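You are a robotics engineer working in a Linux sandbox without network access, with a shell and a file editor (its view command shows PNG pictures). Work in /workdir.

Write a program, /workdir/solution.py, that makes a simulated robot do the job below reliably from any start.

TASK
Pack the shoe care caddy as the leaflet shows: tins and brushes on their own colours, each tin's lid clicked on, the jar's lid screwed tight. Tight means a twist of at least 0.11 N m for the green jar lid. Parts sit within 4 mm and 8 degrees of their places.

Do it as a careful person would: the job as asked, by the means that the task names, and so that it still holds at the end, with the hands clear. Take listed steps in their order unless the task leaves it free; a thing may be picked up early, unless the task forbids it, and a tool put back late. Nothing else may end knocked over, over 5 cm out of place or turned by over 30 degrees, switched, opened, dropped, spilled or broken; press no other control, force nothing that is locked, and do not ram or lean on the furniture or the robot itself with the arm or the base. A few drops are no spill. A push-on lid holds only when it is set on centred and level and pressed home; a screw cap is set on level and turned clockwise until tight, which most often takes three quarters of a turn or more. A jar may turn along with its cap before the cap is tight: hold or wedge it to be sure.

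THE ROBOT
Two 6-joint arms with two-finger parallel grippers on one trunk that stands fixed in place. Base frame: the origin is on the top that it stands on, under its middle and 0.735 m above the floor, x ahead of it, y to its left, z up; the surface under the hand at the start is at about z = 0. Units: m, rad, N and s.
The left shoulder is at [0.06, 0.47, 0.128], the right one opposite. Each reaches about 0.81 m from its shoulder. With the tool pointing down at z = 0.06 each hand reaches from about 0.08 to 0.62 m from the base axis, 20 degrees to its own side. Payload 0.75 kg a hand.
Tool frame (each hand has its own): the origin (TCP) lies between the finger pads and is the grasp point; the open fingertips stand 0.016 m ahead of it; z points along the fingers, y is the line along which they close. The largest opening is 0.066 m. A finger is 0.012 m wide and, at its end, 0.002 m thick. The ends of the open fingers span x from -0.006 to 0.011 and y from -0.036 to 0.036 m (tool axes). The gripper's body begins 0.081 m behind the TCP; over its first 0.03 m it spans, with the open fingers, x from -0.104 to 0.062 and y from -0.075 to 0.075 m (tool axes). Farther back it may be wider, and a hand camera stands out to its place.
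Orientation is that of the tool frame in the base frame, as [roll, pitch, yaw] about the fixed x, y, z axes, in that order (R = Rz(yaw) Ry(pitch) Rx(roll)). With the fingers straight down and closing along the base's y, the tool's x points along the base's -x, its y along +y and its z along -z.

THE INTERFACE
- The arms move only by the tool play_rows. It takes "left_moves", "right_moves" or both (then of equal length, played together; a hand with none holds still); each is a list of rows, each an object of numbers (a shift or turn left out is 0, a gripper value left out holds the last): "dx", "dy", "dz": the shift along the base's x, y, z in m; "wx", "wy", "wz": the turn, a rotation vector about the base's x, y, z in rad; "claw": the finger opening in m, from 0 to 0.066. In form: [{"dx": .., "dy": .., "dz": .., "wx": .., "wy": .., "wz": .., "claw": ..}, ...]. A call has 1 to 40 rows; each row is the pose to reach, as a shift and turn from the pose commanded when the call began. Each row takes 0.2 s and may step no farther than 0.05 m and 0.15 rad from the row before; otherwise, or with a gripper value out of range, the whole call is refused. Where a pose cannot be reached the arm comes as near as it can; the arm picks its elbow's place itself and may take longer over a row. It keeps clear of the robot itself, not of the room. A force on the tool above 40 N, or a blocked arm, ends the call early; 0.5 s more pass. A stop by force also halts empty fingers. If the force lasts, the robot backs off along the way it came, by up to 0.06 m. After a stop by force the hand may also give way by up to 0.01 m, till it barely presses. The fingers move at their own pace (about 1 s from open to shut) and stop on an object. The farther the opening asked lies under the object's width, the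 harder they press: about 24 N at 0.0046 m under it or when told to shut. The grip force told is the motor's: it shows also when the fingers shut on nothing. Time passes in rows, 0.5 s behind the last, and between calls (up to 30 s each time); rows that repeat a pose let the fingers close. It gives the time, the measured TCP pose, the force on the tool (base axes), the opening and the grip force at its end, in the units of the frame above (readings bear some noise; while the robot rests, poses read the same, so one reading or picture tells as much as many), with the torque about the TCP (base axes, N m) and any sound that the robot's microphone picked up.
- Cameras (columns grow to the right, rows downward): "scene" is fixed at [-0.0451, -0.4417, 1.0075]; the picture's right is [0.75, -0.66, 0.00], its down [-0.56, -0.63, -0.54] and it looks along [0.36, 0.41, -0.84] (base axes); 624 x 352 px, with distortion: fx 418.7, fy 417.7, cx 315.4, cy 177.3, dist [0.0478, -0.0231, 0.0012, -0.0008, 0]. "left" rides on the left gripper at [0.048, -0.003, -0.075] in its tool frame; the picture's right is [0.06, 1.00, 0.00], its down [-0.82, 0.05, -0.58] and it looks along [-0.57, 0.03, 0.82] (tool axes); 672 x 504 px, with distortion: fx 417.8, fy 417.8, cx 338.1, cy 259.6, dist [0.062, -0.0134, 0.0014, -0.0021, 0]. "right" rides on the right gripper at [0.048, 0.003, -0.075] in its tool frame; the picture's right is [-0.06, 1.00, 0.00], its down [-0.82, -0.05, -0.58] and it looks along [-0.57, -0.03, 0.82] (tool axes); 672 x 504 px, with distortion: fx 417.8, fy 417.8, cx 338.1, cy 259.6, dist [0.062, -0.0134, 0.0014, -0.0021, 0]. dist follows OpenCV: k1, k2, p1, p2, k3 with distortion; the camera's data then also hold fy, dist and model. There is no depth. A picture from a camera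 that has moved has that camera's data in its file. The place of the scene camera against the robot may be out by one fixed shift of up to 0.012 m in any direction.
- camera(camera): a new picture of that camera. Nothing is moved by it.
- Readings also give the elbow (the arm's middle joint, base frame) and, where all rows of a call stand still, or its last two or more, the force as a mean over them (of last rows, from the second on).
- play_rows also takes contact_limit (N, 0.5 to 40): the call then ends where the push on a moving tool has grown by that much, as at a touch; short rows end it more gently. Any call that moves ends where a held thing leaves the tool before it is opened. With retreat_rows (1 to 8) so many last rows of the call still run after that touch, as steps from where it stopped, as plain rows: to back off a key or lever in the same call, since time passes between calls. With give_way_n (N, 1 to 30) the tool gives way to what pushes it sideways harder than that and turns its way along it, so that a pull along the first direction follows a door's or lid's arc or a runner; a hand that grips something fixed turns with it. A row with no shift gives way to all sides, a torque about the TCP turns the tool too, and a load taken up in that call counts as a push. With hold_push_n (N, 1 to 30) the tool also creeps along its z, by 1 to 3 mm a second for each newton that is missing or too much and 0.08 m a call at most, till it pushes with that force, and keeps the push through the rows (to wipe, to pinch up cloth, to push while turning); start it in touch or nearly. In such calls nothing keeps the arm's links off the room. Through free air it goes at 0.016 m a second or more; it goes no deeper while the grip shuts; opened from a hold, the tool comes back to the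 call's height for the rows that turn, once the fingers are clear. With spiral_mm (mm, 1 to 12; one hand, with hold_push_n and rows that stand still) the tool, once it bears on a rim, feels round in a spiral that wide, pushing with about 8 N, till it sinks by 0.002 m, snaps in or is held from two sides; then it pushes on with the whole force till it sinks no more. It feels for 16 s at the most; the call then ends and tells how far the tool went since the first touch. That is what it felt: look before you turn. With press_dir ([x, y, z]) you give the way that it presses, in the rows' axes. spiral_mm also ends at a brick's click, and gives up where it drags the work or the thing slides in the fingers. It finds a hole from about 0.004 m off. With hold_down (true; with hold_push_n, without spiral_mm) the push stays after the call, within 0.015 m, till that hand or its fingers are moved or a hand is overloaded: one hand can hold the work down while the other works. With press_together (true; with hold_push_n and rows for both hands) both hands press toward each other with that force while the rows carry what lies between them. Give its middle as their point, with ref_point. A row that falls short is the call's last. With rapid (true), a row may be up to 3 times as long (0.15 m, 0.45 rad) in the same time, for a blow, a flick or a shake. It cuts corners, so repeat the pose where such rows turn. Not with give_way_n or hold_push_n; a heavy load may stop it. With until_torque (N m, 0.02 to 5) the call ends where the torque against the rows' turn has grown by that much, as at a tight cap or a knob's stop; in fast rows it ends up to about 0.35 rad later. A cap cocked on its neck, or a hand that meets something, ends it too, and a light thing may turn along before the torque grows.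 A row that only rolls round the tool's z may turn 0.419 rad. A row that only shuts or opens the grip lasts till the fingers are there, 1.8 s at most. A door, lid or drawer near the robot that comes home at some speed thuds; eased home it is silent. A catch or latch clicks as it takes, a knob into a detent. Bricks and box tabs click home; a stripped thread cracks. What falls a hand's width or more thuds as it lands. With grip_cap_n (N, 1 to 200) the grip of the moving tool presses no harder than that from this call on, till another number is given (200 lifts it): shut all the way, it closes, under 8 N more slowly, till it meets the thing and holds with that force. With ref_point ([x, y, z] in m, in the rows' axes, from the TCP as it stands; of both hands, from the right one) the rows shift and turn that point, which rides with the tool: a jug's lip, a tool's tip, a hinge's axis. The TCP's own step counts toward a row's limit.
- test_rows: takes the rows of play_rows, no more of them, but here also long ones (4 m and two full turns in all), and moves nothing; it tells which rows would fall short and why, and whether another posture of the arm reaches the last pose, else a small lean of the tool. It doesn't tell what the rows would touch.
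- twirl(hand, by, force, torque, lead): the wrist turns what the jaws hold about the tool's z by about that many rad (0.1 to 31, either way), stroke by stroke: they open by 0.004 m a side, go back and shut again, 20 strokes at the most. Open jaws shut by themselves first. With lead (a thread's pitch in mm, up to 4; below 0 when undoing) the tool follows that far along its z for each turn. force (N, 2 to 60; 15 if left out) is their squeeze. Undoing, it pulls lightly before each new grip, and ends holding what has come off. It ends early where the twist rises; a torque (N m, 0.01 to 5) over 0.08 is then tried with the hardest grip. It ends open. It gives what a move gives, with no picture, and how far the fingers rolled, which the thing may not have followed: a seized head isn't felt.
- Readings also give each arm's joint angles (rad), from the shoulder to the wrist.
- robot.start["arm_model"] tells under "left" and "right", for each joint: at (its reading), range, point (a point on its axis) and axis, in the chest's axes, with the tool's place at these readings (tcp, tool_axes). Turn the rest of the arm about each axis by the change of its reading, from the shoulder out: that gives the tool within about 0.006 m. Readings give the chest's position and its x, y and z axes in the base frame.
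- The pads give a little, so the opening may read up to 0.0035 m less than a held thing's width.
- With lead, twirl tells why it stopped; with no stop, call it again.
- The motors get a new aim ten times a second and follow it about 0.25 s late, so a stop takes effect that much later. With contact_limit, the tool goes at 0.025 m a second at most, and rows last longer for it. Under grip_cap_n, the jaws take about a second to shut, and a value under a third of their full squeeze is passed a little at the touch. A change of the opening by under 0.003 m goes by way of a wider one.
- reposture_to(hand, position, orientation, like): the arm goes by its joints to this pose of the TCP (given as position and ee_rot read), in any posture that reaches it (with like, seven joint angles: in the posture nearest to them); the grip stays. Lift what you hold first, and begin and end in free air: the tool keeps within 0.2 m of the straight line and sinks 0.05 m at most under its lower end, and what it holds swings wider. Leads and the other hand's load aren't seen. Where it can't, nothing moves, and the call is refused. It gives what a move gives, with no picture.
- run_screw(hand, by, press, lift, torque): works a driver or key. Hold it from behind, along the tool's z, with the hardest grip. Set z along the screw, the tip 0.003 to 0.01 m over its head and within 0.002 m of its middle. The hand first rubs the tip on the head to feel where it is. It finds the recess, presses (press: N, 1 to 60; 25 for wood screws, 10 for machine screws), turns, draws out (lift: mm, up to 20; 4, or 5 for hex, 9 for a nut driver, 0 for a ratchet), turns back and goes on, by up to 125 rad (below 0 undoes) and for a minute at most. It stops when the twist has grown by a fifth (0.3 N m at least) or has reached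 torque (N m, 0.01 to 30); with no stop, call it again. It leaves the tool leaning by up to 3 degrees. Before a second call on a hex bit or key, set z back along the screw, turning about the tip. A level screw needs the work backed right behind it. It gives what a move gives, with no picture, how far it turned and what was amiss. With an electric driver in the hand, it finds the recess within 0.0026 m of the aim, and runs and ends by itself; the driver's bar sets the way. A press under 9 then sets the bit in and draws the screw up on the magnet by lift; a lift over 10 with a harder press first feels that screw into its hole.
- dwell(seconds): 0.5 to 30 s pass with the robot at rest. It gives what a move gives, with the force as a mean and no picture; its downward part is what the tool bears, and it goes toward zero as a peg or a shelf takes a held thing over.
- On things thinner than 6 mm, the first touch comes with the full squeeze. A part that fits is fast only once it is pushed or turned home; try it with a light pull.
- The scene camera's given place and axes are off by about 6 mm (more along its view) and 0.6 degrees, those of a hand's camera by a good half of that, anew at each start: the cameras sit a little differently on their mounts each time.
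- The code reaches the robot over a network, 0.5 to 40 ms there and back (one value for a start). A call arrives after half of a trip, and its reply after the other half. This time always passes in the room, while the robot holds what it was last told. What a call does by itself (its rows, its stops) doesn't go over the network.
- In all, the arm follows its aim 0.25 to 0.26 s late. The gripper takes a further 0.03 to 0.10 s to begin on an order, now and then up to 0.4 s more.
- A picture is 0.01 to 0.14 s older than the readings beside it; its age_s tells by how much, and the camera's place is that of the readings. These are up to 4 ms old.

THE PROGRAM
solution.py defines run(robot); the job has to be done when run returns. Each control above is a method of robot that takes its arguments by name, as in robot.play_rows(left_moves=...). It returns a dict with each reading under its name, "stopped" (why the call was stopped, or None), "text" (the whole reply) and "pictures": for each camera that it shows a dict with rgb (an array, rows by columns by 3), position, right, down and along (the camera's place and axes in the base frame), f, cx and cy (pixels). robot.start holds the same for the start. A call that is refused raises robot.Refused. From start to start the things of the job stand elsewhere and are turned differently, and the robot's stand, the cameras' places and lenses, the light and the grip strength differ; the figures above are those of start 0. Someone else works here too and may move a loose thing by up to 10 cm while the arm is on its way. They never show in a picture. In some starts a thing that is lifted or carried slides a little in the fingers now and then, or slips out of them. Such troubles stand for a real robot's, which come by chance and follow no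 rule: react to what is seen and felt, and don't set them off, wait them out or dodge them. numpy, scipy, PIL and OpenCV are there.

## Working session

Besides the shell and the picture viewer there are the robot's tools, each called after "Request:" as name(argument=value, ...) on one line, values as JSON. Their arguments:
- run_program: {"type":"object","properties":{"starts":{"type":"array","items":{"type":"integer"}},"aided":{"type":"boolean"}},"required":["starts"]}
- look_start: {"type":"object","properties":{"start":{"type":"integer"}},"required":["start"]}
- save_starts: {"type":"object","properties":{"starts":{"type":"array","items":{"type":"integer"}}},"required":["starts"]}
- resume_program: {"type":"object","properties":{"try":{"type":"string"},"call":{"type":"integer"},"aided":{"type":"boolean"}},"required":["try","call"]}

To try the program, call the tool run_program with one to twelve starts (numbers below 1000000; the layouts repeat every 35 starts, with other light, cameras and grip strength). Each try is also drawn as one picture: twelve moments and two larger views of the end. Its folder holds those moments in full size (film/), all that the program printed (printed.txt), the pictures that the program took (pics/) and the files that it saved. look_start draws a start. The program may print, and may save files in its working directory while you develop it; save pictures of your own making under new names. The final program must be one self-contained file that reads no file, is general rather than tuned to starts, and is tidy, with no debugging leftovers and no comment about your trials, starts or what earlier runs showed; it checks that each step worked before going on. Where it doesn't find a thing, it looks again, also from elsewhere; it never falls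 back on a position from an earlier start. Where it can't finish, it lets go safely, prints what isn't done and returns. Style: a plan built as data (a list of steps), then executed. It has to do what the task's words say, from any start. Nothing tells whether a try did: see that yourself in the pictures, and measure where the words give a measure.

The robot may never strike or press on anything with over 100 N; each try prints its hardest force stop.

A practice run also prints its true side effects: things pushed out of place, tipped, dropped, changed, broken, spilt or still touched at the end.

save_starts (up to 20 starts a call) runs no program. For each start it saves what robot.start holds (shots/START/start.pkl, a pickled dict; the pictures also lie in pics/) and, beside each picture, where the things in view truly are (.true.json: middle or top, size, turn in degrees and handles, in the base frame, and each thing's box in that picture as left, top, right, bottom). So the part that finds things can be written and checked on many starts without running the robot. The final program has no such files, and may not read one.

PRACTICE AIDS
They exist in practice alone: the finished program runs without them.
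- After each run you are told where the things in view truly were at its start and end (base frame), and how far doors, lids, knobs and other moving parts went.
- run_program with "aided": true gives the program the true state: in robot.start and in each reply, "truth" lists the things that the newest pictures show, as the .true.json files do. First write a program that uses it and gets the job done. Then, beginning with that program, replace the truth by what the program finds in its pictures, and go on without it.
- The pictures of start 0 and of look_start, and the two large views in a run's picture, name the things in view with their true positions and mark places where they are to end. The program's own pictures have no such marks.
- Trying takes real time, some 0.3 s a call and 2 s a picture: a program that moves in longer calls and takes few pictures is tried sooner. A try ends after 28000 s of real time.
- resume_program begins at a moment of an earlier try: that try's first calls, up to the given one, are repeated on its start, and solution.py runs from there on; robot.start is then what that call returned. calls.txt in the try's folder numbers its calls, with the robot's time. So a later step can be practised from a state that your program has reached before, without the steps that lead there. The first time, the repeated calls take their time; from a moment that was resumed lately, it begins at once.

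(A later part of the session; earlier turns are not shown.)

Request:
run_program(starts=[159,160,161,162,163,164,165,166,167,168,169,170])

```text
start 159: the program ran to its end; ended at 1275 s after 543 calls; force stops 0; side effects: none; picture: runs/039_start159/film.png
truly, at the start (base frame, m): red wax tin middle [0.517, 0.325, 0.019], turned 127.0 degrees; blue wax tin middle [0.418, 0.252, 0.019], turned 13.0 degrees; yellow wax tin middle [0.387, 0.347, 0.019], turned -90.0 degrees; shoe cream jar middle [0.226, 0.425, 0.033], turned -63.0 degrees; black travel brush middle [0.277, -0.239, 0.025], turned 89.0 degrees; beige travel brush middle [0.364, -0.218, 0.025], turned -88.0 degrees; dauber brush middle [0.314, -0.325, 0.06], turned 179.0 degrees; dauber brush middle [0.346, -0.414, 0.052], turned 154.0 degrees; pocket horn middle [0.449, -0.299, 0.072], turned -90.0 degrees; suede eraser middle [0.453, -0.44, 0.01], turned -2.0 degrees; red wax lid middle [0.199, 0.323, 0.011], turned -152.0 degrees; blue wax lid middle [0.287, 0.541, 0.005], turned 160.0 degrees; yellow wax lid middle [0.495, 0.538, 0.005], turned -97.0 degrees; green jar lid middle [0.504, 0.446, 0.015], turned -91.0 degrees; shoe care caddy middle [0.358, 0.042, 0.031], turned -90.0 degrees; blue work board middle [0.367, 0.042, 0.004], turned -90.0 degrees
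truly, at the end (base frame, m): red wax tin middle [0.299, 0.157, 0.033], turned 89.0 degrees; blue wax tin middle [0.298, 0.081, 0.033], turned -21.0 degrees; yellow wax tin middle [0.298, 0.007, 0.033], turned 165.0 degrees; shoe cream jar middle [0.298, -0.073, 0.047], turned -2.0 degrees; black travel brush middle [0.369, 0.12, 0.039], turned 90.0 degrees; beige travel brush middle [0.367, -0.035, 0.039], turned -90.0 degrees; dauber brush middle [0.432, 0.17, 0.074], turned -106.0 degrees; dauber brush middle [0.432, 0.112, 0.074], turned 153.0 degrees; pocket horn middle [0.431, 0.049, 0.082], turned -91.0 degrees; suede eraser middle [0.432, -0.019, 0.051], turned 90.0 degrees; proofing stick middle [0.432, -0.084, 0.061], turned 154.0 degrees; red wax lid middle [0.299, 0.157, 0.042], turned -141.0 degrees; blue wax lid middle [0.298, 0.082, 0.042], turned 170.0 degrees; yellow wax lid middle [0.298, 0.007, 0.041], turned -168.0 degrees; green jar lid middle [0.298, -0.073, 0.067], turned -135.0 degrees; drying block middle [0.451, -0.243, 0.023], turned -91.0 degrees
The red lid has clicked on.
The blue lid has clicked on.
The yellow lid has clicked on.
The jar lid has taken 0.26 and 0.28 N m.

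start 160: the program ran to its end; ended at 1285 s after 534 calls; force stops 0; side effects: none; picture: runs/039_start160/film.png
truly, at the start (base frame, m): red wax tin middle [0.316, 0.528, 0.011], turned 49.0 degrees; blue wax tin middle [0.334, 0.253, 0.019], turned -5.0 degrees; yellow wax tin middle [0.44, 0.472, 0.019], turned 72.0 degrees; shoe cream jar middle [0.41, 0.298, 0.033], turned 93.0 degrees; black travel brush middle [0.257, -0.454, 0.017], turned -33.0 degrees; beige travel brush middle [0.338, -0.241, 0.025], turned 0.0 degrees; dauber brush middle [0.2, 0.015, 0.052], turned -29.0 degrees; dauber brush middle [0.512, -0.298, 0.06], turned -10.0 degrees; pocket horn middle [0.449, -0.299, 0.072], turned -90.0 degrees; suede eraser middle [0.413, -0.363, 0.037], turned 0.0 degrees; proofing stick middle [0.259, -0.327, 0.047], turned -119.0 degrees; red wax lid middle [0.552, 0.353, 0.009], turned 124.0 degrees; blue wax lid middle [0.216, 0.453, 0.013], turned -168.0 degrees; yellow wax lid middle [0.206, 0.247, 0.013], turned 152.0 degrees; green jar lid middle [0.301, 0.415, 0.015], turned -149.0 degrees; drying block middle [0.452, -0.243, 0.023], turned -90.0 degrees
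truly, at the end (base frame, m): red wax tin middle [0.299, 0.157, 0.033], turned -53.0 degrees; blue wax tin middle [0.298, 0.084, 0.033], turned -10.0 degrees; yellow wax tin middle [0.298, 0.009, 0.033], turned -31.0 degrees; shoe cream jar middle [0.298, -0.072, 0.047], turned -2.0 degrees; black travel brush middle [0.369, 0.121, 0.039], turned -90.0 degrees; beige travel brush middle [0.368, -0.034, 0.039], turned 90.0 degrees; dauber brush middle [0.433, 0.171, 0.074], turned 0.0 degrees; dauber brush middle [0.433, 0.112, 0.074], turned 33.0 degrees; pocket horn middle [0.43, 0.051, 0.082], turned -90.0 degrees; suede eraser middle [0.431, -0.018, 0.051], turned -90.0 degrees; proofing stick middle [0.432, -0.084, 0.061], turned -169.0 degrees; red wax lid middle [0.299, 0.157, 0.042], turned 76.0 degrees; blue wax lid middle [0.298, 0.084, 0.042], turned 76.0 degrees; yellow wax lid middle [0.297, 0.009, 0.042], turned -60.0 degrees; green jar lid middle [0.298, -0.072, 0.067], turned -164.0 degrees; drying block middle [0.451, -0.243, 0.023], turned -90.0 degrees
Setback: black brush is not where it was
The red lid has clicked on.
The blue lid has clicked on.
The yellow lid has clicked on.
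The jar lid has taken 0.21 and 0.29 N m.

start 161: the program ran to its end; ended at 1395 s after 569 calls; force stops 0; side effects: none; picture: runs/039_start161/film.png
truly, at the start (base frame, m): red wax tin middle [0.614, 0.334, 0.011], turned 65.0 degrees; blue wax tin middle [0.475, 0.368, 0.019], turned -171.0 degrees; yellow wax tin middle [0.362, 0.495, 0.016], turned 20.0 degrees; shoe cream jar middle [0.507, 0.118, 0.033], turned -171.0 degrees; black travel brush middle [0.262, -0.286, 0.025], turned 80.0 degrees; beige travel brush middle [0.364, -0.306, 0.025], turned 126.0 degrees; dauber brush middle [0.256, -0.45, 0.01], turned 7.0 degrees; dauber brush middle [0.502, -0.127, 0.06], turned 143.0 degrees; pocket horn middle [0.449, -0.299, 0.072], turned -90.0 degrees; suede eraser middle [0.337, -0.427, 0.029], turned -116.0 degrees; proofing stick middle [0.477, -0.428, 0.039], turned -159.0 degrees; red wax lid middle [0.237, 0.305, 0.013], turned -6.0 degrees; blue wax lid middle [0.279, 0.489, 0.011], turned -115.0 degrees; yellow wax lid middle [0.198, 0.115, 0.011], turned -143.0 degrees; green jar lid middle [0.568, 0.415, 0.007], turned 70.0 degrees; shoe care caddy middle [0.358, 0.042, 0.031], turned -90.0 degrees
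truly, at the end (base frame, m): red wax tin middle [0.298, 0.156, 0.033], turned -30.0 degrees; blue wax tin middle [0.298, 0.08, 0.033], turned 129.0 degrees; yellow wax tin middle [0.298, 0.007, 0.033], turned -105.0 degrees; shoe cream jar middle [0.298, -0.074, 0.047], turned 88.0 degrees; black travel brush middle [0.368, 0.12, 0.039], turned -90.0 degrees; beige travel brush middle [0.368, -0.036, 0.039], turned -90.0 degrees; dauber brush middle [0.433, 0.111, 0.074], turned 144.0 degrees; dauber brush middle [0.433, 0.168, 0.074], turned -153.0 degrees; pocket horn middle [0.43, 0.048, 0.082], turned -91.0 degrees; suede eraser middle [0.431, -0.02, 0.051], turned 90.0 degrees; proofing stick middle [0.431, -0.086, 0.061], turned -108.0 degrees; red wax lid middle [0.299, 0.155, 0.042], turned -37.0 degrees; blue wax lid middle [0.298, 0.08, 0.042], turned 125.0 degrees; yellow wax lid middle [0.299, 0.006, 0.042], turned -10.0 degrees; green jar lid middle [0.298, -0.074, 0.067], turned -179.0 degrees; drying block middle [0.452, -0.243, 0.023], turned -90.0 degrees
Setback: stopped in row 10 (right hand): the held thing left the tool; the commanded pose is now the measured one
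The red lid has clicked on.
The blue lid has clicked on.
The yellow lid has clicked on.
The jar lid has taken 0.22 and 0.24 N m.

start 162: the program ran to its end; ended at 1271 s after 532 calls; force stops 0; side effects: none; picture: runs/039_start162/film.png
truly, at the start (base frame, m): red wax tin middle [0.248, 0.29, 0.019], turned 27.0 degrees; blue wax tin middle [0.374, 0.195, 0.019], turned 15.0 degrees; yellow wax tin middle [0.498, 0.33, 0.015], turned 101.0 degrees; shoe cream jar middle [0.446, 0.019, 0.033], turned 20.0 degrees; black travel brush middle [0.147, -0.175, 0.023], turned 99.0 degrees; beige travel brush middle [0.27, -0.236, 0.025], turned 138.0 degrees; dauber brush middle [0.172, -0.042, 0.06], turned 115.0 degrees; dauber brush middle [0.438, -0.06, 0.06], turned -137.0 degrees; pocket horn middle [0.399, -0.349, 0.072], turned -90.0 degrees; suede eraser middle [0.199, -0.418, 0.037], turned -175.0 degrees; proofing stick middle [0.411, -0.432, 0.047], turned 101.0 degrees; red wax lid middle [0.152, 0.343, 0.012], turned -25.0 degrees; blue wax lid middle [0.276, 0.457, 0.009], turned -169.0 degrees; yellow wax lid middle [0.424, 0.429, 0.013], turned -122.0 degrees; green jar lid middle [0.499, 0.257, 0.007], turned -39.0 degrees; shoe care caddy middle [0.308, -0.008, 0.031], turned -90.0 degrees
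truly, at the end (base frame, m): red wax tin middle [0.249, 0.108, 0.033], turned 20.0 degrees; blue wax tin middle [0.248, 0.033, 0.033], turned -80.0 degrees; yellow wax tin middle [0.249, -0.042, 0.033], turned 68.0 degrees; shoe cream jar middle [0.249, -0.123, 0.047], turned -92.0 degrees; black travel brush middle [0.318, 0.071, 0.039], turned 90.0 degrees; beige travel brush middle [0.318, -0.086, 0.039], turned 90.0 degrees; dauber brush middle [0.384, 0.12, 0.074], turned 154.0 degrees; dauber brush middle [0.383, 0.062, 0.074], turned -77.0 degrees; pocket horn middle [0.382, 0.001, 0.082], turned -88.0 degrees; suede eraser middle [0.382, -0.068, 0.051], turned 90.0 degrees; proofing stick middle [0.382, -0.133, 0.061], turned 125.0 degrees; red wax lid middle [0.25, 0.108, 0.042], turned -99.0 degrees; blue wax lid middle [0.248, 0.034, 0.042], turned 63.0 degrees; yellow wax lid middle [0.249, -0.043, 0.042], turned 160.0 degrees; green jar lid middle [0.249, -0.123, 0.067], turned 81.0 degrees; drying block middle [0.401, -0.293, 0.023], turned -91.0 degrees
Setback: black brush is not where it was
The red lid has clicked on.
The blue lid has clicked on.
The yellow lid has clicked on.
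The jar lid has taken 0.27 and 0.22 N m.

start 163: the program ran to its end; ended at 1495 s after 618 calls; force stops 0; side effects: none; picture: runs/039_start163/film.png
truly, at the start (base frame, m): red wax tin middle [0.463, 0.418, 0.019], turned 12.0 degrees; blue wax tin middle [0.195, 0.119, 0.016], turned -55.0 degrees; yellow wax tin middle [0.545, 0.348, 0.015], turned -152.0 degrees; shoe cream jar middle [0.44, 0.292, 0.033], turned 111.0 degrees; black travel brush middle [0.33, -0.26, 0.025], turned -3.0 degrees; beige travel brush middle [0.551, -0.243, 0.023], turned -41.0 degrees; dauber brush middle [0.24, -0.281, 0.06], turned 110.0 degrees; dauber brush middle [0.326, -0.413, 0.052], turned -81.0 degrees; pocket horn middle [0.449, -0.299, 0.072], turned -90.0 degrees; suede eraser middle [0.377, -0.481, 0.029], turned 96.0 degrees; proofing stick middle [0.495, -0.372, 0.047], turned -131.0 degrees; red wax lid middle [0.355, 0.52, 0.005], turned -151.0 degrees; blue wax lid middle [0.268, 0.485, 0.012], turned 150.0 degrees; yellow wax lid middle [0.351, 0.299, 0.013], turned -25.0 degrees; green jar lid middle [0.446, 0.5, 0.011], turned -47.0 degrees; shoe care caddy middle [0.358, 0.042, 0.031], turned -90.0 degrees
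truly, at the end (base frame, m): red wax tin middle [0.299, 0.157, 0.033], turned -45.0 degrees; blue wax tin middle [0.299, 0.083, 0.033], turned -11.0 degrees; yellow wax tin middle [0.299, 0.006, 0.033], turned 155.0 degrees; shoe cream jar middle [0.299, -0.073, 0.047], turned 178.0 degrees; black travel brush middle [0.369, 0.121, 0.039], turned -90.0 degrees; beige travel brush middle [0.368, -0.037, 0.039], turned -90.0 degrees; dauber brush middle [0.433, 0.17, 0.074], turned 77.0 degrees; dauber brush middle [0.434, 0.112, 0.074], turned -62.0 degrees; pocket horn middle [0.431, 0.05, 0.082], turned -91.0 degrees; suede eraser middle [0.434, -0.017, 0.051], turned 90.0 degrees; proofing stick middle [0.433, -0.084, 0.061], turned -13.0 degrees; red wax lid middle [0.299, 0.157, 0.041], turned 155.0 degrees; blue wax lid middle [0.299, 0.083, 0.042], turned 12.0 degrees; yellow wax lid middle [0.299, 0.006, 0.042], turned -112.0 degrees; green jar lid middle [0.299, -0.073, 0.067], turned -40.0 degrees; drying block middle [0.452, -0.242, 0.023], turned -90.0 degrees
Setback: red tin is not where it was
The red lid has clicked on.
The blue lid has clicked on.
The yellow lid has clicked on.
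The jar lid has taken 0.33 and 0.25 N m.

start 164: the program ran to its end; ended at 1265 s after 521 calls; force stops 0; side effects: none; picture: runs/039_start164/film.png
truly, at the start (base frame, m): red wax tin middle [0.377, 0.466, 0.019], turned 38.0 degrees; blue wax tin middle [0.366, 0.299, 0.019], turned 4.0 degrees; yellow wax tin middle [0.194, 0.351, 0.016], turned 0.0 degrees; shoe cream jar middle [0.475, 0.42, 0.033], turned 51.0 degrees; black travel brush middle [0.262, -0.242, 0.025], turned -121.0 degrees; beige travel brush middle [0.364, -0.218, 0.025], turned -88.0 degrees; dauber brush middle [0.281, -0.336, 0.06], turned -79.0 degrees; dauber brush middle [0.355, -0.316, 0.06], turned -136.0 degrees; pocket horn middle [0.449, -0.299, 0.072], turned -90.0 degrees; suede eraser middle [0.506, -0.459, 0.029], turned -119.0 degrees; proofing stick middle [0.154, -0.11, 0.013], turned -91.0 degrees; red wax lid middle [0.211, 0.092, 0.013], turned 175.0 degrees; blue wax lid middle [0.267, 0.425, 0.013], turned 154.0 degrees; yellow wax lid middle [0.198, 0.206, 0.011], turned -147.0 degrees; green jar lid middle [0.597, 0.328, 0.007], turned 6.0 degrees; shoe care caddy middle [0.358, 0.042, 0.031], turned -90.0 degrees
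truly, at the end (base frame, m): red wax tin middle [0.298, 0.157, 0.033], turned 4.0 degrees; blue wax tin middle [0.299, 0.083, 0.033], turned -71.0 degrees; yellow wax tin middle [0.298, 0.008, 0.033], turned 131.0 degrees; shoe cream jar middle [0.299, -0.071, 0.047], turned 180.0 degrees; black travel brush middle [0.369, 0.122, 0.039], turned 90.0 degrees; beige travel brush middle [0.368, -0.034, 0.039], turned -90.0 degrees; dauber brush middle [0.433, 0.113, 0.074], turned -3.0 degrees; dauber brush middle [0.433, 0.171, 0.074], turned -65.0 degrees; pocket horn middle [0.431, 0.05, 0.082], turned -91.0 degrees; suede eraser middle [0.432, -0.018, 0.051], turned 90.0 degrees; proofing stick middle [0.432, -0.084, 0.061], turned -74.0 degrees; red wax lid middle [0.298, 0.157, 0.042], turned 178.0 degrees; blue wax lid middle [0.299, 0.083, 0.041], turned 69.0 degrees; yellow wax lid middle [0.298, 0.008, 0.041], turned -24.0 degrees; green jar lid middle [0.299, -0.071, 0.067], turned 138.0 degrees; drying block middle [0.452, -0.243, 0.023], turned -90.0 degrees
The red lid has clicked on.
The blue lid has clicked on.
The yellow lid has clicked on.
The jar lid has taken 0.25 and 0.28 N m.

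start 165: the program ran to its end; ended at 1417 s after 592 calls; force stops 0; side effects: none; picture: runs/039_start165/film.png
truly, at the start (base frame, m): red wax tin middle [0.399, 0.346, 0.019], turned 104.0 degrees; blue wax tin middle [0.218, 0.396, 0.019], turned 65.0 degrees; yellow wax tin middle [0.285, 0.566, 0.011], turned 62.0 degrees; shoe cream jar middle [0.5, 0.256, 0.033], turned -120.0 degrees; black travel brush middle [0.242, -0.229, 0.025], turned 48.0 degrees; beige travel brush middle [0.556, -0.228, 0.022], turned 28.0 degrees; dauber brush middle [0.226, -0.095, 0.06], turned -156.0 degrees; dauber brush middle [0.544, -0.302, 0.052], turned -101.0 degrees; pocket horn middle [0.449, -0.299, 0.072], turned -90.0 degrees; suede eraser middle [0.409, -0.366, 0.037], turned -101.0 degrees; proofing stick middle [0.209, -0.343, 0.047], turned 34.0 degrees; red wax lid middle [0.192, 0.264, 0.01], turned -134.0 degrees; blue wax lid middle [0.405, 0.458, 0.013], turned -177.0 degrees; yellow wax lid middle [0.192, 0.168, 0.01], turned 66.0 degrees; green jar lid middle [0.476, 0.423, 0.015], turned 81.0 degrees; shoe care caddy middle [0.358, 0.042, 0.031], turned -90.0 degrees
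truly, at the end (base frame, m): red wax tin middle [0.299, 0.158, 0.033], turned 47.0 degrees; blue wax tin middle [0.299, 0.084, 0.033], turned 72.0 degrees; yellow wax tin middle [0.299, 0.006, 0.033], turned -34.0 degrees; shoe cream jar middle [0.299, -0.072, 0.047], turned -2.0 degrees; black travel brush middle [0.368, 0.122, 0.039], turned -90.0 degrees; beige travel brush middle [0.369, -0.035, 0.039], turned -90.0 degrees; dauber brush middle [0.433, 0.17, 0.074], turned 157.0 degrees; dauber brush middle [0.433, 0.112, 0.074], turned 15.0 degrees; pocket horn middle [0.432, 0.05, 0.082], turned -90.0 degrees; suede eraser middle [0.433, -0.018, 0.051], turned -90.0 degrees; proofing stick middle [0.433, -0.084, 0.061], turned 105.0 degrees; red wax lid middle [0.299, 0.158, 0.042], turned -94.0 degrees; blue wax lid middle [0.299, 0.084, 0.041], turned -169.0 degrees; yellow wax lid middle [0.299, 0.006, 0.041], turned 89.0 degrees; green jar lid middle [0.299, -0.072, 0.067], turned 25.0 degrees; drying block middle [0.452, -0.243, 0.023], turned -90.0 degrees
The red lid has clicked on.
The blue lid has clicked on.
The yellow lid has clicked on.
Setback: stopped in row 12 (left hand): the held thing left the tool; the commanded pose is now the measured one
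The jar lid has taken 0.25 and 0.26 N m.

start 166: the program ran to its end; ended at 2616 s after 1002 calls; force stops 0; side effects: none; picture: runs/039_start166/film.png
truly, at the start (base frame, m): red wax tin middle [0.342, 0.468, 0.019], turned -139.0 degrees; blue wax tin middle [0.193, 0.131, 0.016], turned 33.0 degrees; yellow wax tin middle [0.416, 0.341, 0.019], turned -109.0 degrees; shoe cream jar middle [0.539, 0.418, 0.03], turned -86.0 degrees; black travel brush middle [0.204, -0.192, 0.025], turned 130.0 degrees; beige travel brush middle [0.358, -0.331, 0.025], turned 83.0 degrees; dauber brush middle [0.539, -0.268, 0.052], turned -25.0 degrees; dauber brush middle [0.459, -0.396, 0.06], turned -16.0 degrees; pocket horn middle [0.449, -0.299, 0.072], turned -90.0 degrees; suede eraser middle [0.221, -0.314, 0.037], turned 145.0 degrees; proofing stick middle [0.579, -0.33, 0.013], turned -90.0 degrees; red wax lid middle [0.256, 0.332, 0.013], turned 44.0 degrees; blue wax lid middle [0.237, 0.453, 0.013], turned -140.0 degrees; yellow wax lid middle [0.341, 0.244, 0.013], turned -89.0 degrees; green jar lid middle [0.459, 0.422, 0.015], turned 88.0 degrees; shoe care caddy middle [0.358, 0.042, 0.031], turned -90.0 degrees
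truly, at the end (base frame, m): red wax tin middle [0.299, 0.156, 0.033], turned 107.0 degrees; blue wax tin middle [0.298, 0.083, 0.033], turned 75.0 degrees; yellow wax tin middle [0.298, 0.008, 0.033], turned -110.0 degrees; shoe cream jar middle [0.298, -0.073, 0.047], turned 178.0 degrees; black travel brush middle [0.369, 0.121, 0.039], turned -90.0 degrees; beige travel brush middle [0.368, -0.036, 0.039], turned 90.0 degrees; dauber brush middle [0.434, 0.112, 0.074], turned -12.0 degrees; dauber brush middle [0.433, 0.169, 0.074], turned 103.0 degrees; pocket horn middle [0.431, 0.049, 0.082], turned -91.0 degrees; suede eraser middle [0.432, -0.019, 0.051], turned -90.0 degrees; proofing stick middle [0.432, -0.085, 0.061], turned -91.0 degrees; red wax lid middle [0.3, 0.156, 0.042], turned -26.0 degrees; blue wax lid middle [0.298, 0.083, 0.042], turned 106.0 degrees; yellow wax lid middle [0.298, 0.008, 0.042], turned -174.0 degrees; green jar lid middle [0.298, -0.073, 0.067], turned -20.0 degrees; drying block middle [0.452, -0.243, 0.023], turned -90.0 degrees
Setback: stopped in row 13 (left hand): the held thing left the tool; the commanded pose is now the measured one
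Setback: black brush is not where it was
Setback: black brush does not stay in its place
Setback: no clear way
Setback: stopped in row 30 (left hand): the held thing left the tool; the commanded pose is now the measured one
The red lid has clicked on.
The blue lid has clicked on.
The yellow lid has clicked on.
The jar lid has taken 0.22 and 0.26 N m.

start 167: the program ran to its end; ended at 1318 s after 548 calls; force stops 0; side effects: none; picture: runs/039_start167/film.png
truly, at the start (base frame, m): red wax tin middle [0.319, 0.355, 0.019], turned 83.0 degrees; blue wax tin middle [0.497, 0.15, 0.019], turned -94.0 degrees; yellow wax tin middle [0.55, 0.404, 0.015], turned -128.0 degrees; shoe cream jar middle [0.214, 0.087, 0.033], turned -41.0 degrees; black travel brush middle [0.291, -0.305, 0.025], turned -89.0 degrees; beige travel brush middle [0.364, -0.218, 0.025], turned -88.0 degrees; dauber brush middle [0.579, -0.345, 0.01], turned 91.0 degrees; dauber brush middle [0.51, -0.008, 0.06], turned 49.0 degrees; pocket horn middle [0.449, -0.299, 0.072], turned -90.0 degrees; suede eraser middle [0.441, -0.38, 0.037], turned 18.0 degrees; proofing stick middle [0.168, -0.34, 0.013], turned 61.0 degrees; red wax lid middle [0.292, 0.484, 0.012], turned 146.0 degrees; blue wax lid middle [0.196, 0.292, 0.01], turned -114.0 degrees; yellow wax lid middle [0.399, 0.41, 0.013], turned -10.0 degrees; green jar lid middle [0.23, 0.37, 0.015], turned -66.0 degrees; shoe care caddy middle [0.358, 0.042, 0.031], turned -90.0 degrees
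truly, at the end (base frame, m): red wax tin middle [0.298, 0.158, 0.033], turned 53.0 degrees; blue wax tin middle [0.298, 0.082, 0.033], turned -70.0 degrees; yellow wax tin middle [0.299, 0.008, 0.033], turned -154.0 degrees; shoe cream jar middle [0.299, -0.073, 0.047], turned 88.0 degrees; black travel brush middle [0.368, 0.12, 0.039], turned -90.0 degrees; beige travel brush middle [0.369, -0.036, 0.039], turned -90.0 degrees; dauber brush middle [0.432, 0.111, 0.074], turned 130.0 degrees; dauber brush middle [0.432, 0.17, 0.074], turned 117.0 degrees; pocket horn middle [0.431, 0.049, 0.082], turned -91.0 degrees; suede eraser middle [0.432, -0.019, 0.051], turned -90.0 degrees; proofing stick middle [0.433, -0.084, 0.061], turned -63.0 degrees; red wax lid middle [0.298, 0.158, 0.042], turned -21.0 degrees; blue wax lid middle [0.298, 0.082, 0.041], turned -70.0 degrees; yellow wax lid middle [0.299, 0.008, 0.041], turned -94.0 degrees; green jar lid middle [0.299, -0.073, 0.067], turned -78.0 degrees; drying block middle [0.452, -0.243, 0.023], turned -90.0 degrees
Setback: the hand does not get to the stick
The red lid has clicked on.
The blue lid has clicked on.
The yellow lid has clicked on.
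The jar lid has taken 0.30 and 0.23 N m.

start 168: the program ran to its end; ended at 1367 s after 569 calls; force stops 0; side effects: none; picture: runs/039_start168/film.png
truly, at the start (base frame, m): red wax tin middle [0.414, 0.329, 0.019], turned 174.0 degrees; blue wax tin middle [0.437, 0.405, 0.019], turned 5.0 degrees; yellow wax tin middle [0.211, 0.205, 0.019], turned -171.0 degrees; shoe cream jar middle [0.507, 0.335, 0.033], turned 83.0 degrees; black travel brush middle [0.35, -0.236, 0.025], turned 141.0 degrees; beige travel brush middle [0.334, -0.413, 0.023], turned -16.0 degrees; dauber brush middle [0.487, -0.307, 0.06], turned 130.0 degrees; dauber brush middle [0.453, -0.143, 0.06], turned 91.0 degrees; pocket horn middle [0.449, -0.299, 0.072], turned -90.0 degrees; suede eraser middle [0.221, -0.146, 0.037], turned -154.0 degrees; proofing stick middle [0.241, -0.201, 0.047], turned 71.0 degrees; red wax lid middle [0.327, 0.431, 0.013], turned -35.0 degrees; blue wax lid middle [0.322, 0.252, 0.013], turned -61.0 degrees; yellow wax lid middle [0.201, 0.411, 0.011], turned -124.0 degrees; green jar lid middle [0.202, 0.326, 0.013], turned -178.0 degrees; shoe care caddy middle [0.358, 0.042, 0.031], turned -90.0 degrees
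truly, at the end (base frame, m): red wax tin middle [0.298, 0.157, 0.033], turned -166.0 degrees; blue wax tin middle [0.298, 0.081, 0.033], turned -4.0 degrees; yellow wax tin middle [0.298, 0.008, 0.033], turned 169.0 degrees; shoe cream jar middle [0.298, -0.074, 0.047], turned -2.0 degrees; black travel brush middle [0.368, 0.119, 0.039], turned -90.0 degrees; beige travel brush middle [0.368, -0.037, 0.039], turned 90.0 degrees; dauber brush middle [0.433, 0.111, 0.074], turned 121.0 degrees; dauber brush middle [0.433, 0.169, 0.074], turned 134.0 degrees; pocket horn middle [0.431, 0.05, 0.082], turned -90.0 degrees; suede eraser middle [0.432, -0.019, 0.051], turned 90.0 degrees; proofing stick middle [0.432, -0.085, 0.061], turned 141.0 degrees; red wax lid middle [0.298, 0.157, 0.042], turned -131.0 degrees; blue wax lid middle [0.298, 0.081, 0.042], turned -128.0 degrees; yellow wax lid middle [0.298, 0.008, 0.042], turned 13.0 degrees; green jar lid middle [0.298, -0.074, 0.067], turned 91.0 degrees; drying block middle [0.452, -0.243, 0.023], turned -90.0 degrees
Setback: the hand does not get to the black brush
The red lid has clicked on.
The blue lid has clicked on.
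The yellow lid has clicked on.
The jar lid has taken 0.24 and 0.24 N m.

start 169: the program ran to its end; ended at 1297 s after 543 calls; force stops 0; side effects: none; picture: runs/039_start169/film.png
truly, at the start (base frame, m): red wax tin middle [0.384, 0.472, 0.019], turned 103.0 degrees; blue wax tin middle [0.237, 0.36, 0.019], turned -178.0 degrees; yellow wax tin middle [0.255, 0.258, 0.019], turned -132.0 degrees; shoe cream jar middle [0.338, 0.276, 0.033], turned 65.0 degrees; black travel brush middle [0.189, -0.269, 0.025], turned -86.0 degrees; beige travel brush middle [0.298, -0.26, 0.025], turned -158.0 degrees; dauber brush middle [0.105, 0.011, 0.01], turned 64.0 degrees; dauber brush middle [0.261, -0.437, 0.052], turned -53.0 degrees; pocket horn middle [0.399, -0.299, 0.072], turned -90.0 degrees; suede eraser middle [0.207, -0.365, 0.037], turned 46.0 degrees; proofing stick middle [0.117, -0.328, 0.013], turned 74.0 degrees; red wax lid middle [0.148, 0.101, 0.011], turned 90.0 degrees; blue wax lid middle [0.243, 0.494, 0.01], turned -168.0 degrees; yellow wax lid middle [0.16, 0.196, 0.013], turned -63.0 degrees; green jar lid middle [0.599, 0.34, 0.007], turned 160.0 degrees; drying block middle [0.402, -0.243, 0.023], turned -90.0 degrees
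truly, at the end (base frame, m): red wax tin middle [0.249, 0.157, 0.033], turned -1.0 degrees; blue wax tin middle [0.25, 0.082, 0.033], turned 119.0 degrees; yellow wax tin middle [0.25, 0.008, 0.033], turned -133.0 degrees; shoe cream jar middle [0.25, -0.073, 0.047], turned -2.0 degrees; black travel brush middle [0.32, 0.121, 0.039], turned 90.0 degrees; beige travel brush middle [0.32, -0.034, 0.039], turned -90.0 degrees; dauber brush middle [0.384, 0.171, 0.074], turned -91.0 degrees; dauber brush middle [0.384, 0.113, 0.074], turned 20.0 degrees; pocket horn middle [0.382, 0.05, 0.082], turned -89.0 degrees; suede eraser middle [0.384, -0.018, 0.051], turned -90.0 degrees; proofing stick middle [0.385, -0.082, 0.061], turned -35.0 degrees; red wax lid middle [0.249, 0.157, 0.041], turned 140.0 degrees; blue wax lid middle [0.25, 0.082, 0.042], turned 54.0 degrees; yellow wax lid middle [0.25, 0.008, 0.041], turned -128.0 degrees; green jar lid middle [0.25, -0.073, 0.067], turned -61.0 degrees; drying block middle [0.401, -0.243, 0.023], turned -90.0 degrees
Setback: black brush is not where it was
The red lid has clicked on.
The blue lid has clicked on.
The yellow lid has clicked on.
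The jar lid has taken 0.23 and 0.27 N m.

start 170: the program ran to its end; ended at 1567 s after 701 calls; force stops 0; side effects: none; picture: runs/039_start170/film.png
truly, at the start (base frame, m): red wax tin middle [0.52, 0.356, 0.019], turned 9.0 degrees; blue wax tin middle [0.192, 0.065, 0.016], turned 179.0 degrees; yellow wax tin middle [0.211, 0.422, 0.019], turned 177.0 degrees; shoe cream jar middle [0.4, 0.506, 0.029], turned 70.0 degrees; black travel brush middle [0.342, -0.222, 0.025], turned -132.0 degrees; beige travel brush middle [0.375, -0.484, 0.017], turned 166.0 degrees; dauber brush middle [0.345, -0.31, 0.06], turned -150.0 degrees; dauber brush middle [0.197, -0.179, 0.052], turned 110.0 degrees; pocket horn middle [0.449, -0.299, 0.072], turned -90.0 degrees; suede eraser middle [0.443, -0.352, 0.037], turned -3.0 degrees; proofing stick middle [0.402, -0.391, 0.047], turned 162.0 degrees; red wax lid middle [0.214, 0.318, 0.013], turned 11.0 degrees; blue wax lid middle [0.346, 0.372, 0.013], turned 80.0 degrees; yellow wax lid middle [0.191, 0.188, 0.01], turned -21.0 degrees; green jar lid middle [0.466, 0.45, 0.015], turned 91.0 degrees; shoe care caddy middle [0.358, 0.042, 0.031], turned -90.0 degrees
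truly, at the end (base frame, m): red wax tin middle [0.299, 0.157, 0.033], turned -22.0 degrees; blue wax tin middle [0.298, 0.082, 0.033], turned -152.0 degrees; yellow wax tin middle [0.299, 0.008, 0.033], turned -170.0 degrees; shoe cream jar middle [0.298, -0.073, 0.047], turned -92.0 degrees; black travel brush middle [0.368, 0.121, 0.039], turned -90.0 degrees; beige travel brush middle [0.368, -0.037, 0.039], turned -90.0 degrees; dauber brush middle [0.433, 0.111, 0.074], turned 8.0 degrees; dauber brush middle [0.432, 0.17, 0.074], turned 164.0 degrees; pocket horn middle [0.431, 0.049, 0.082], turned -91.0 degrees; suede eraser middle [0.432, -0.019, 0.051], turned -90.0 degrees; proofing stick middle [0.432, -0.085, 0.061], turned 141.0 degrees; red wax lid middle [0.299, 0.157, 0.041], turned 73.0 degrees; blue wax lid middle [0.298, 0.082, 0.041], turned -11.0 degrees; yellow wax lid middle [0.299, 0.008, 0.042], turned 19.0 degrees; green jar lid middle [0.298, -0.073, 0.067], turned 48.0 degrees; drying block middle [0.453, -0.243, 0.023], turned -90.0 degrees
Setback: eraser does not go in
Setback: black brush is not where it was
The red lid has clicked on.
The blue lid has clicked on.
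The yellow lid has clicked on.
The jar lid has taken 0.24 and 0.25 N m.
```

View /workdir/runs/039_start166/film.png

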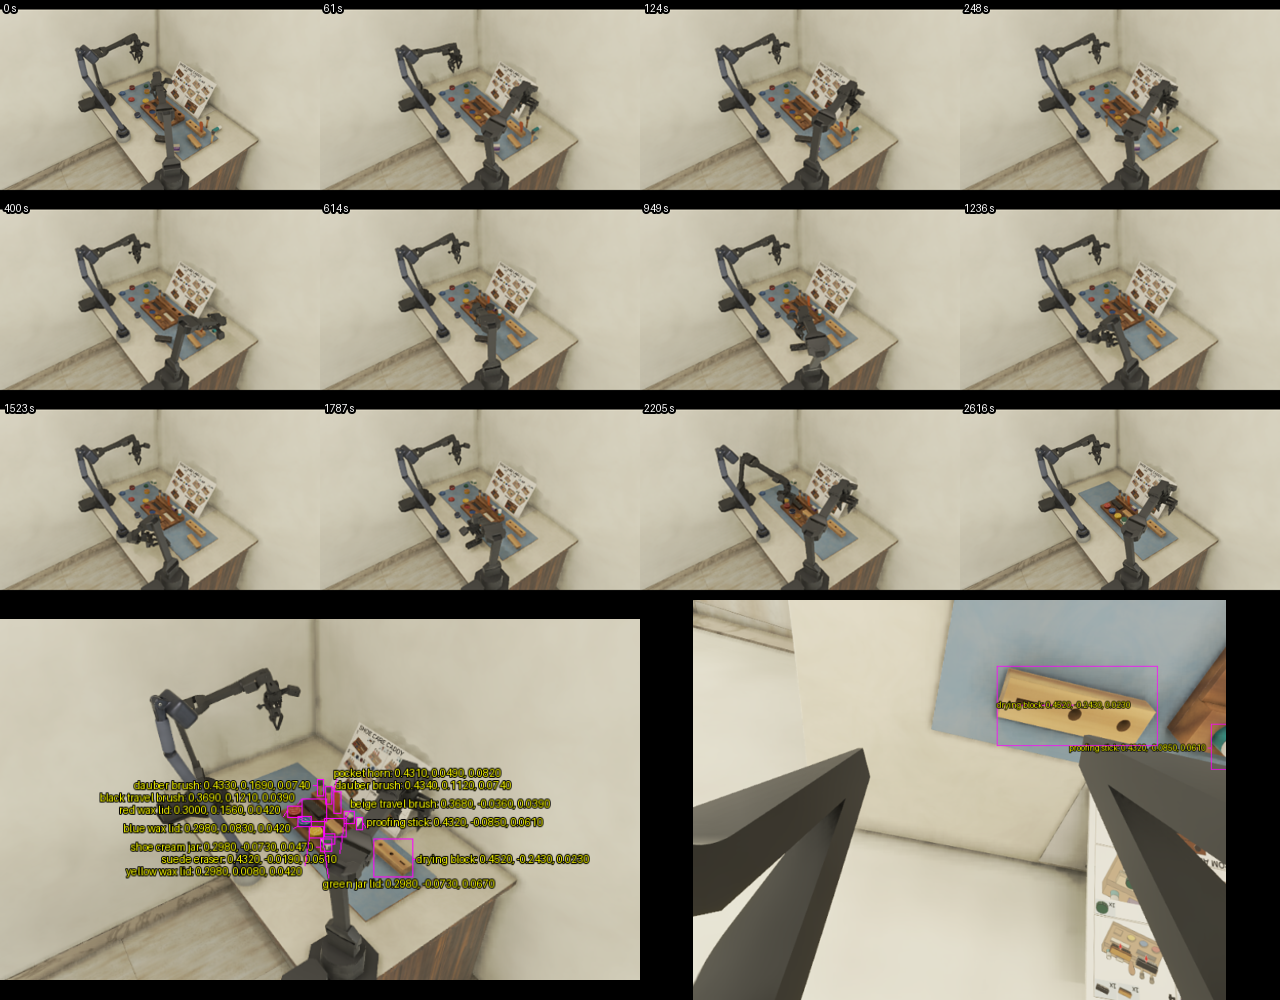

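```bash
cd /workdir && md5sum solution.py && ls runs/039_start166 runs/039_start166/film && ls runs/039_start166/pics | tail -5 && for s in 159 160 161 162 163 164 165 166 167 168 169 170; do echo "$s: thuds $(grep -ci thud runs/039_start$s/calls.txt) | $(grep -c 'left the tool' runs/039_start$s/printed.txt) slips | $(grep -c 'Not done' runs/039_start$s/printed.txt) not done"; done; head -5 runs/039_start166/calls.txt | cut -c1-200; head -c 600 runs/039_start166/printed.txt
```

```text
0e176228d46e8d02f0b90c7c655ef58e  solution.py
runs/039_start166:
calls.txt
film
film.png
pics
printed.txt
solution.py

runs/039_start166/film:
00_0s.png
01_61s.png
02_124s.png
03_248s.png
04_400s.png
05_614s.png
06_949s.png
07_1236s.png
08_1523s.png
09_1787s.png
10_2205s.png
11_2616s.png
983_left.png
986_left.json
986_left.png
990_right.json
990_right.png
159: thuds 0 | 0 slips | 0 not done
160: thuds 0 | 0 slips | 0 not done
161: thuds 0 | 1 slips | 0 not done
162: thuds 0 | 0 slips | 0 not done
163: thuds 0 | 0 slips | 0 not done
164: thuds 0 | 0 slips | 0 not done
165: thuds 0 | 1 slips | 0 not done
166: thuds 0 | 2 slips | 0 not done
167: thuds 0 | 0 slips | 0 not done
168: thuds 0 | 0 slips | 0 not done
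169: thuds 0 | 0 slips | 0 not done
170: thuds 0 | 0 slips | 0 not done
1 6.2 s play_rows
2 11.8 s play_rows
3 11.8 s camera
4 16.0 s play_rows
5 16.0 s camera
Setback: stopped in row 13 (left hand): the held thing left the tool; the commanded pose is now the measured one
Setback: black brush is not where it was
Setback: black brush does not stay in its place
Setback: no clear way
Setback: stopped in row 30 (left hand): the held thing left the tool; the commanded pose is now the measured one
The red lid has clicked on.
The blue lid has clicked on.
The yellow lid has clicked on.
The jar lid has taken 0.22 and 0.26 N m.
```

```bash
cd /workdir && cat > /tmp/sheet.py <<'E'
import sys,glob,cv2,numpy as np,os
d,a,b,step=sys.argv[1],int(sys.argv[2]),int(sys.argv[3]),int(sys.argv[4])
T={int(l.split()[0]):l.split()[1] for l in open(d+'/calls.txt') if l[0].isdigit()}
fs=sorted((int(os.path.basename(f).split('_')[0]),f) for f in glob.glob(d+'/pics/*_[lr]*.png'))
fs=[(n,f) for n,f in fs if a<=n<=b][::step]
ims=[]
for n,f in fs:
    im=cv2.resize(cv2.imread(f)[::-1,::-1],(252,189),interpolation=cv2.INTER_AREA); cv2.putText(im,'%d %s %s'%(n,os.path.basename(f).split('_')[1][0],T.get(n,'')),(2,12),0,.45,(0,0,255),1); ims.append(im)
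while len(ims)%8: ims.append(0*ims[0])
cv2.imwrite(sys.argv[5],np.vstack([np.hstack(ims[i:i+8]) for i in range(0,len(ims),8)])); print(len(fs))
E
awk '$2>600 && !a{print; a=1} $2>1800 && !b{print; b=1}' runs/039_start166/calls.txt; python3 /tmp/sheet.py runs/039_start166 240 700 2 v/s166.png
python3 - <<'E'
import glob,cv2,numpy as np,os
ims=[]
for s in range(159,171):
    fs=sorted((int(os.path.basename(f).split('_')[0]),f) for f in glob.glob('/workdir/runs/039_start%d/pics/*_[lr]*.png'%s))
    im=cv2.resize(cv2.imread(fs[-2][1])[::-1,::-1],(504,378),interpolation=cv2.INTER_AREA); cv2.putText(im,str(s),(4,20),0,.7,(0,0,255),2); ims.append(im)
cv2.imwrite('/workdir/v/ends.png',np.vstack([np.hstack(ims[i:i+4]) for i in range(0,12,4)]))
E
```

```text
239 600.8 s play_rows
669 1801.1 s play_rows
79
```

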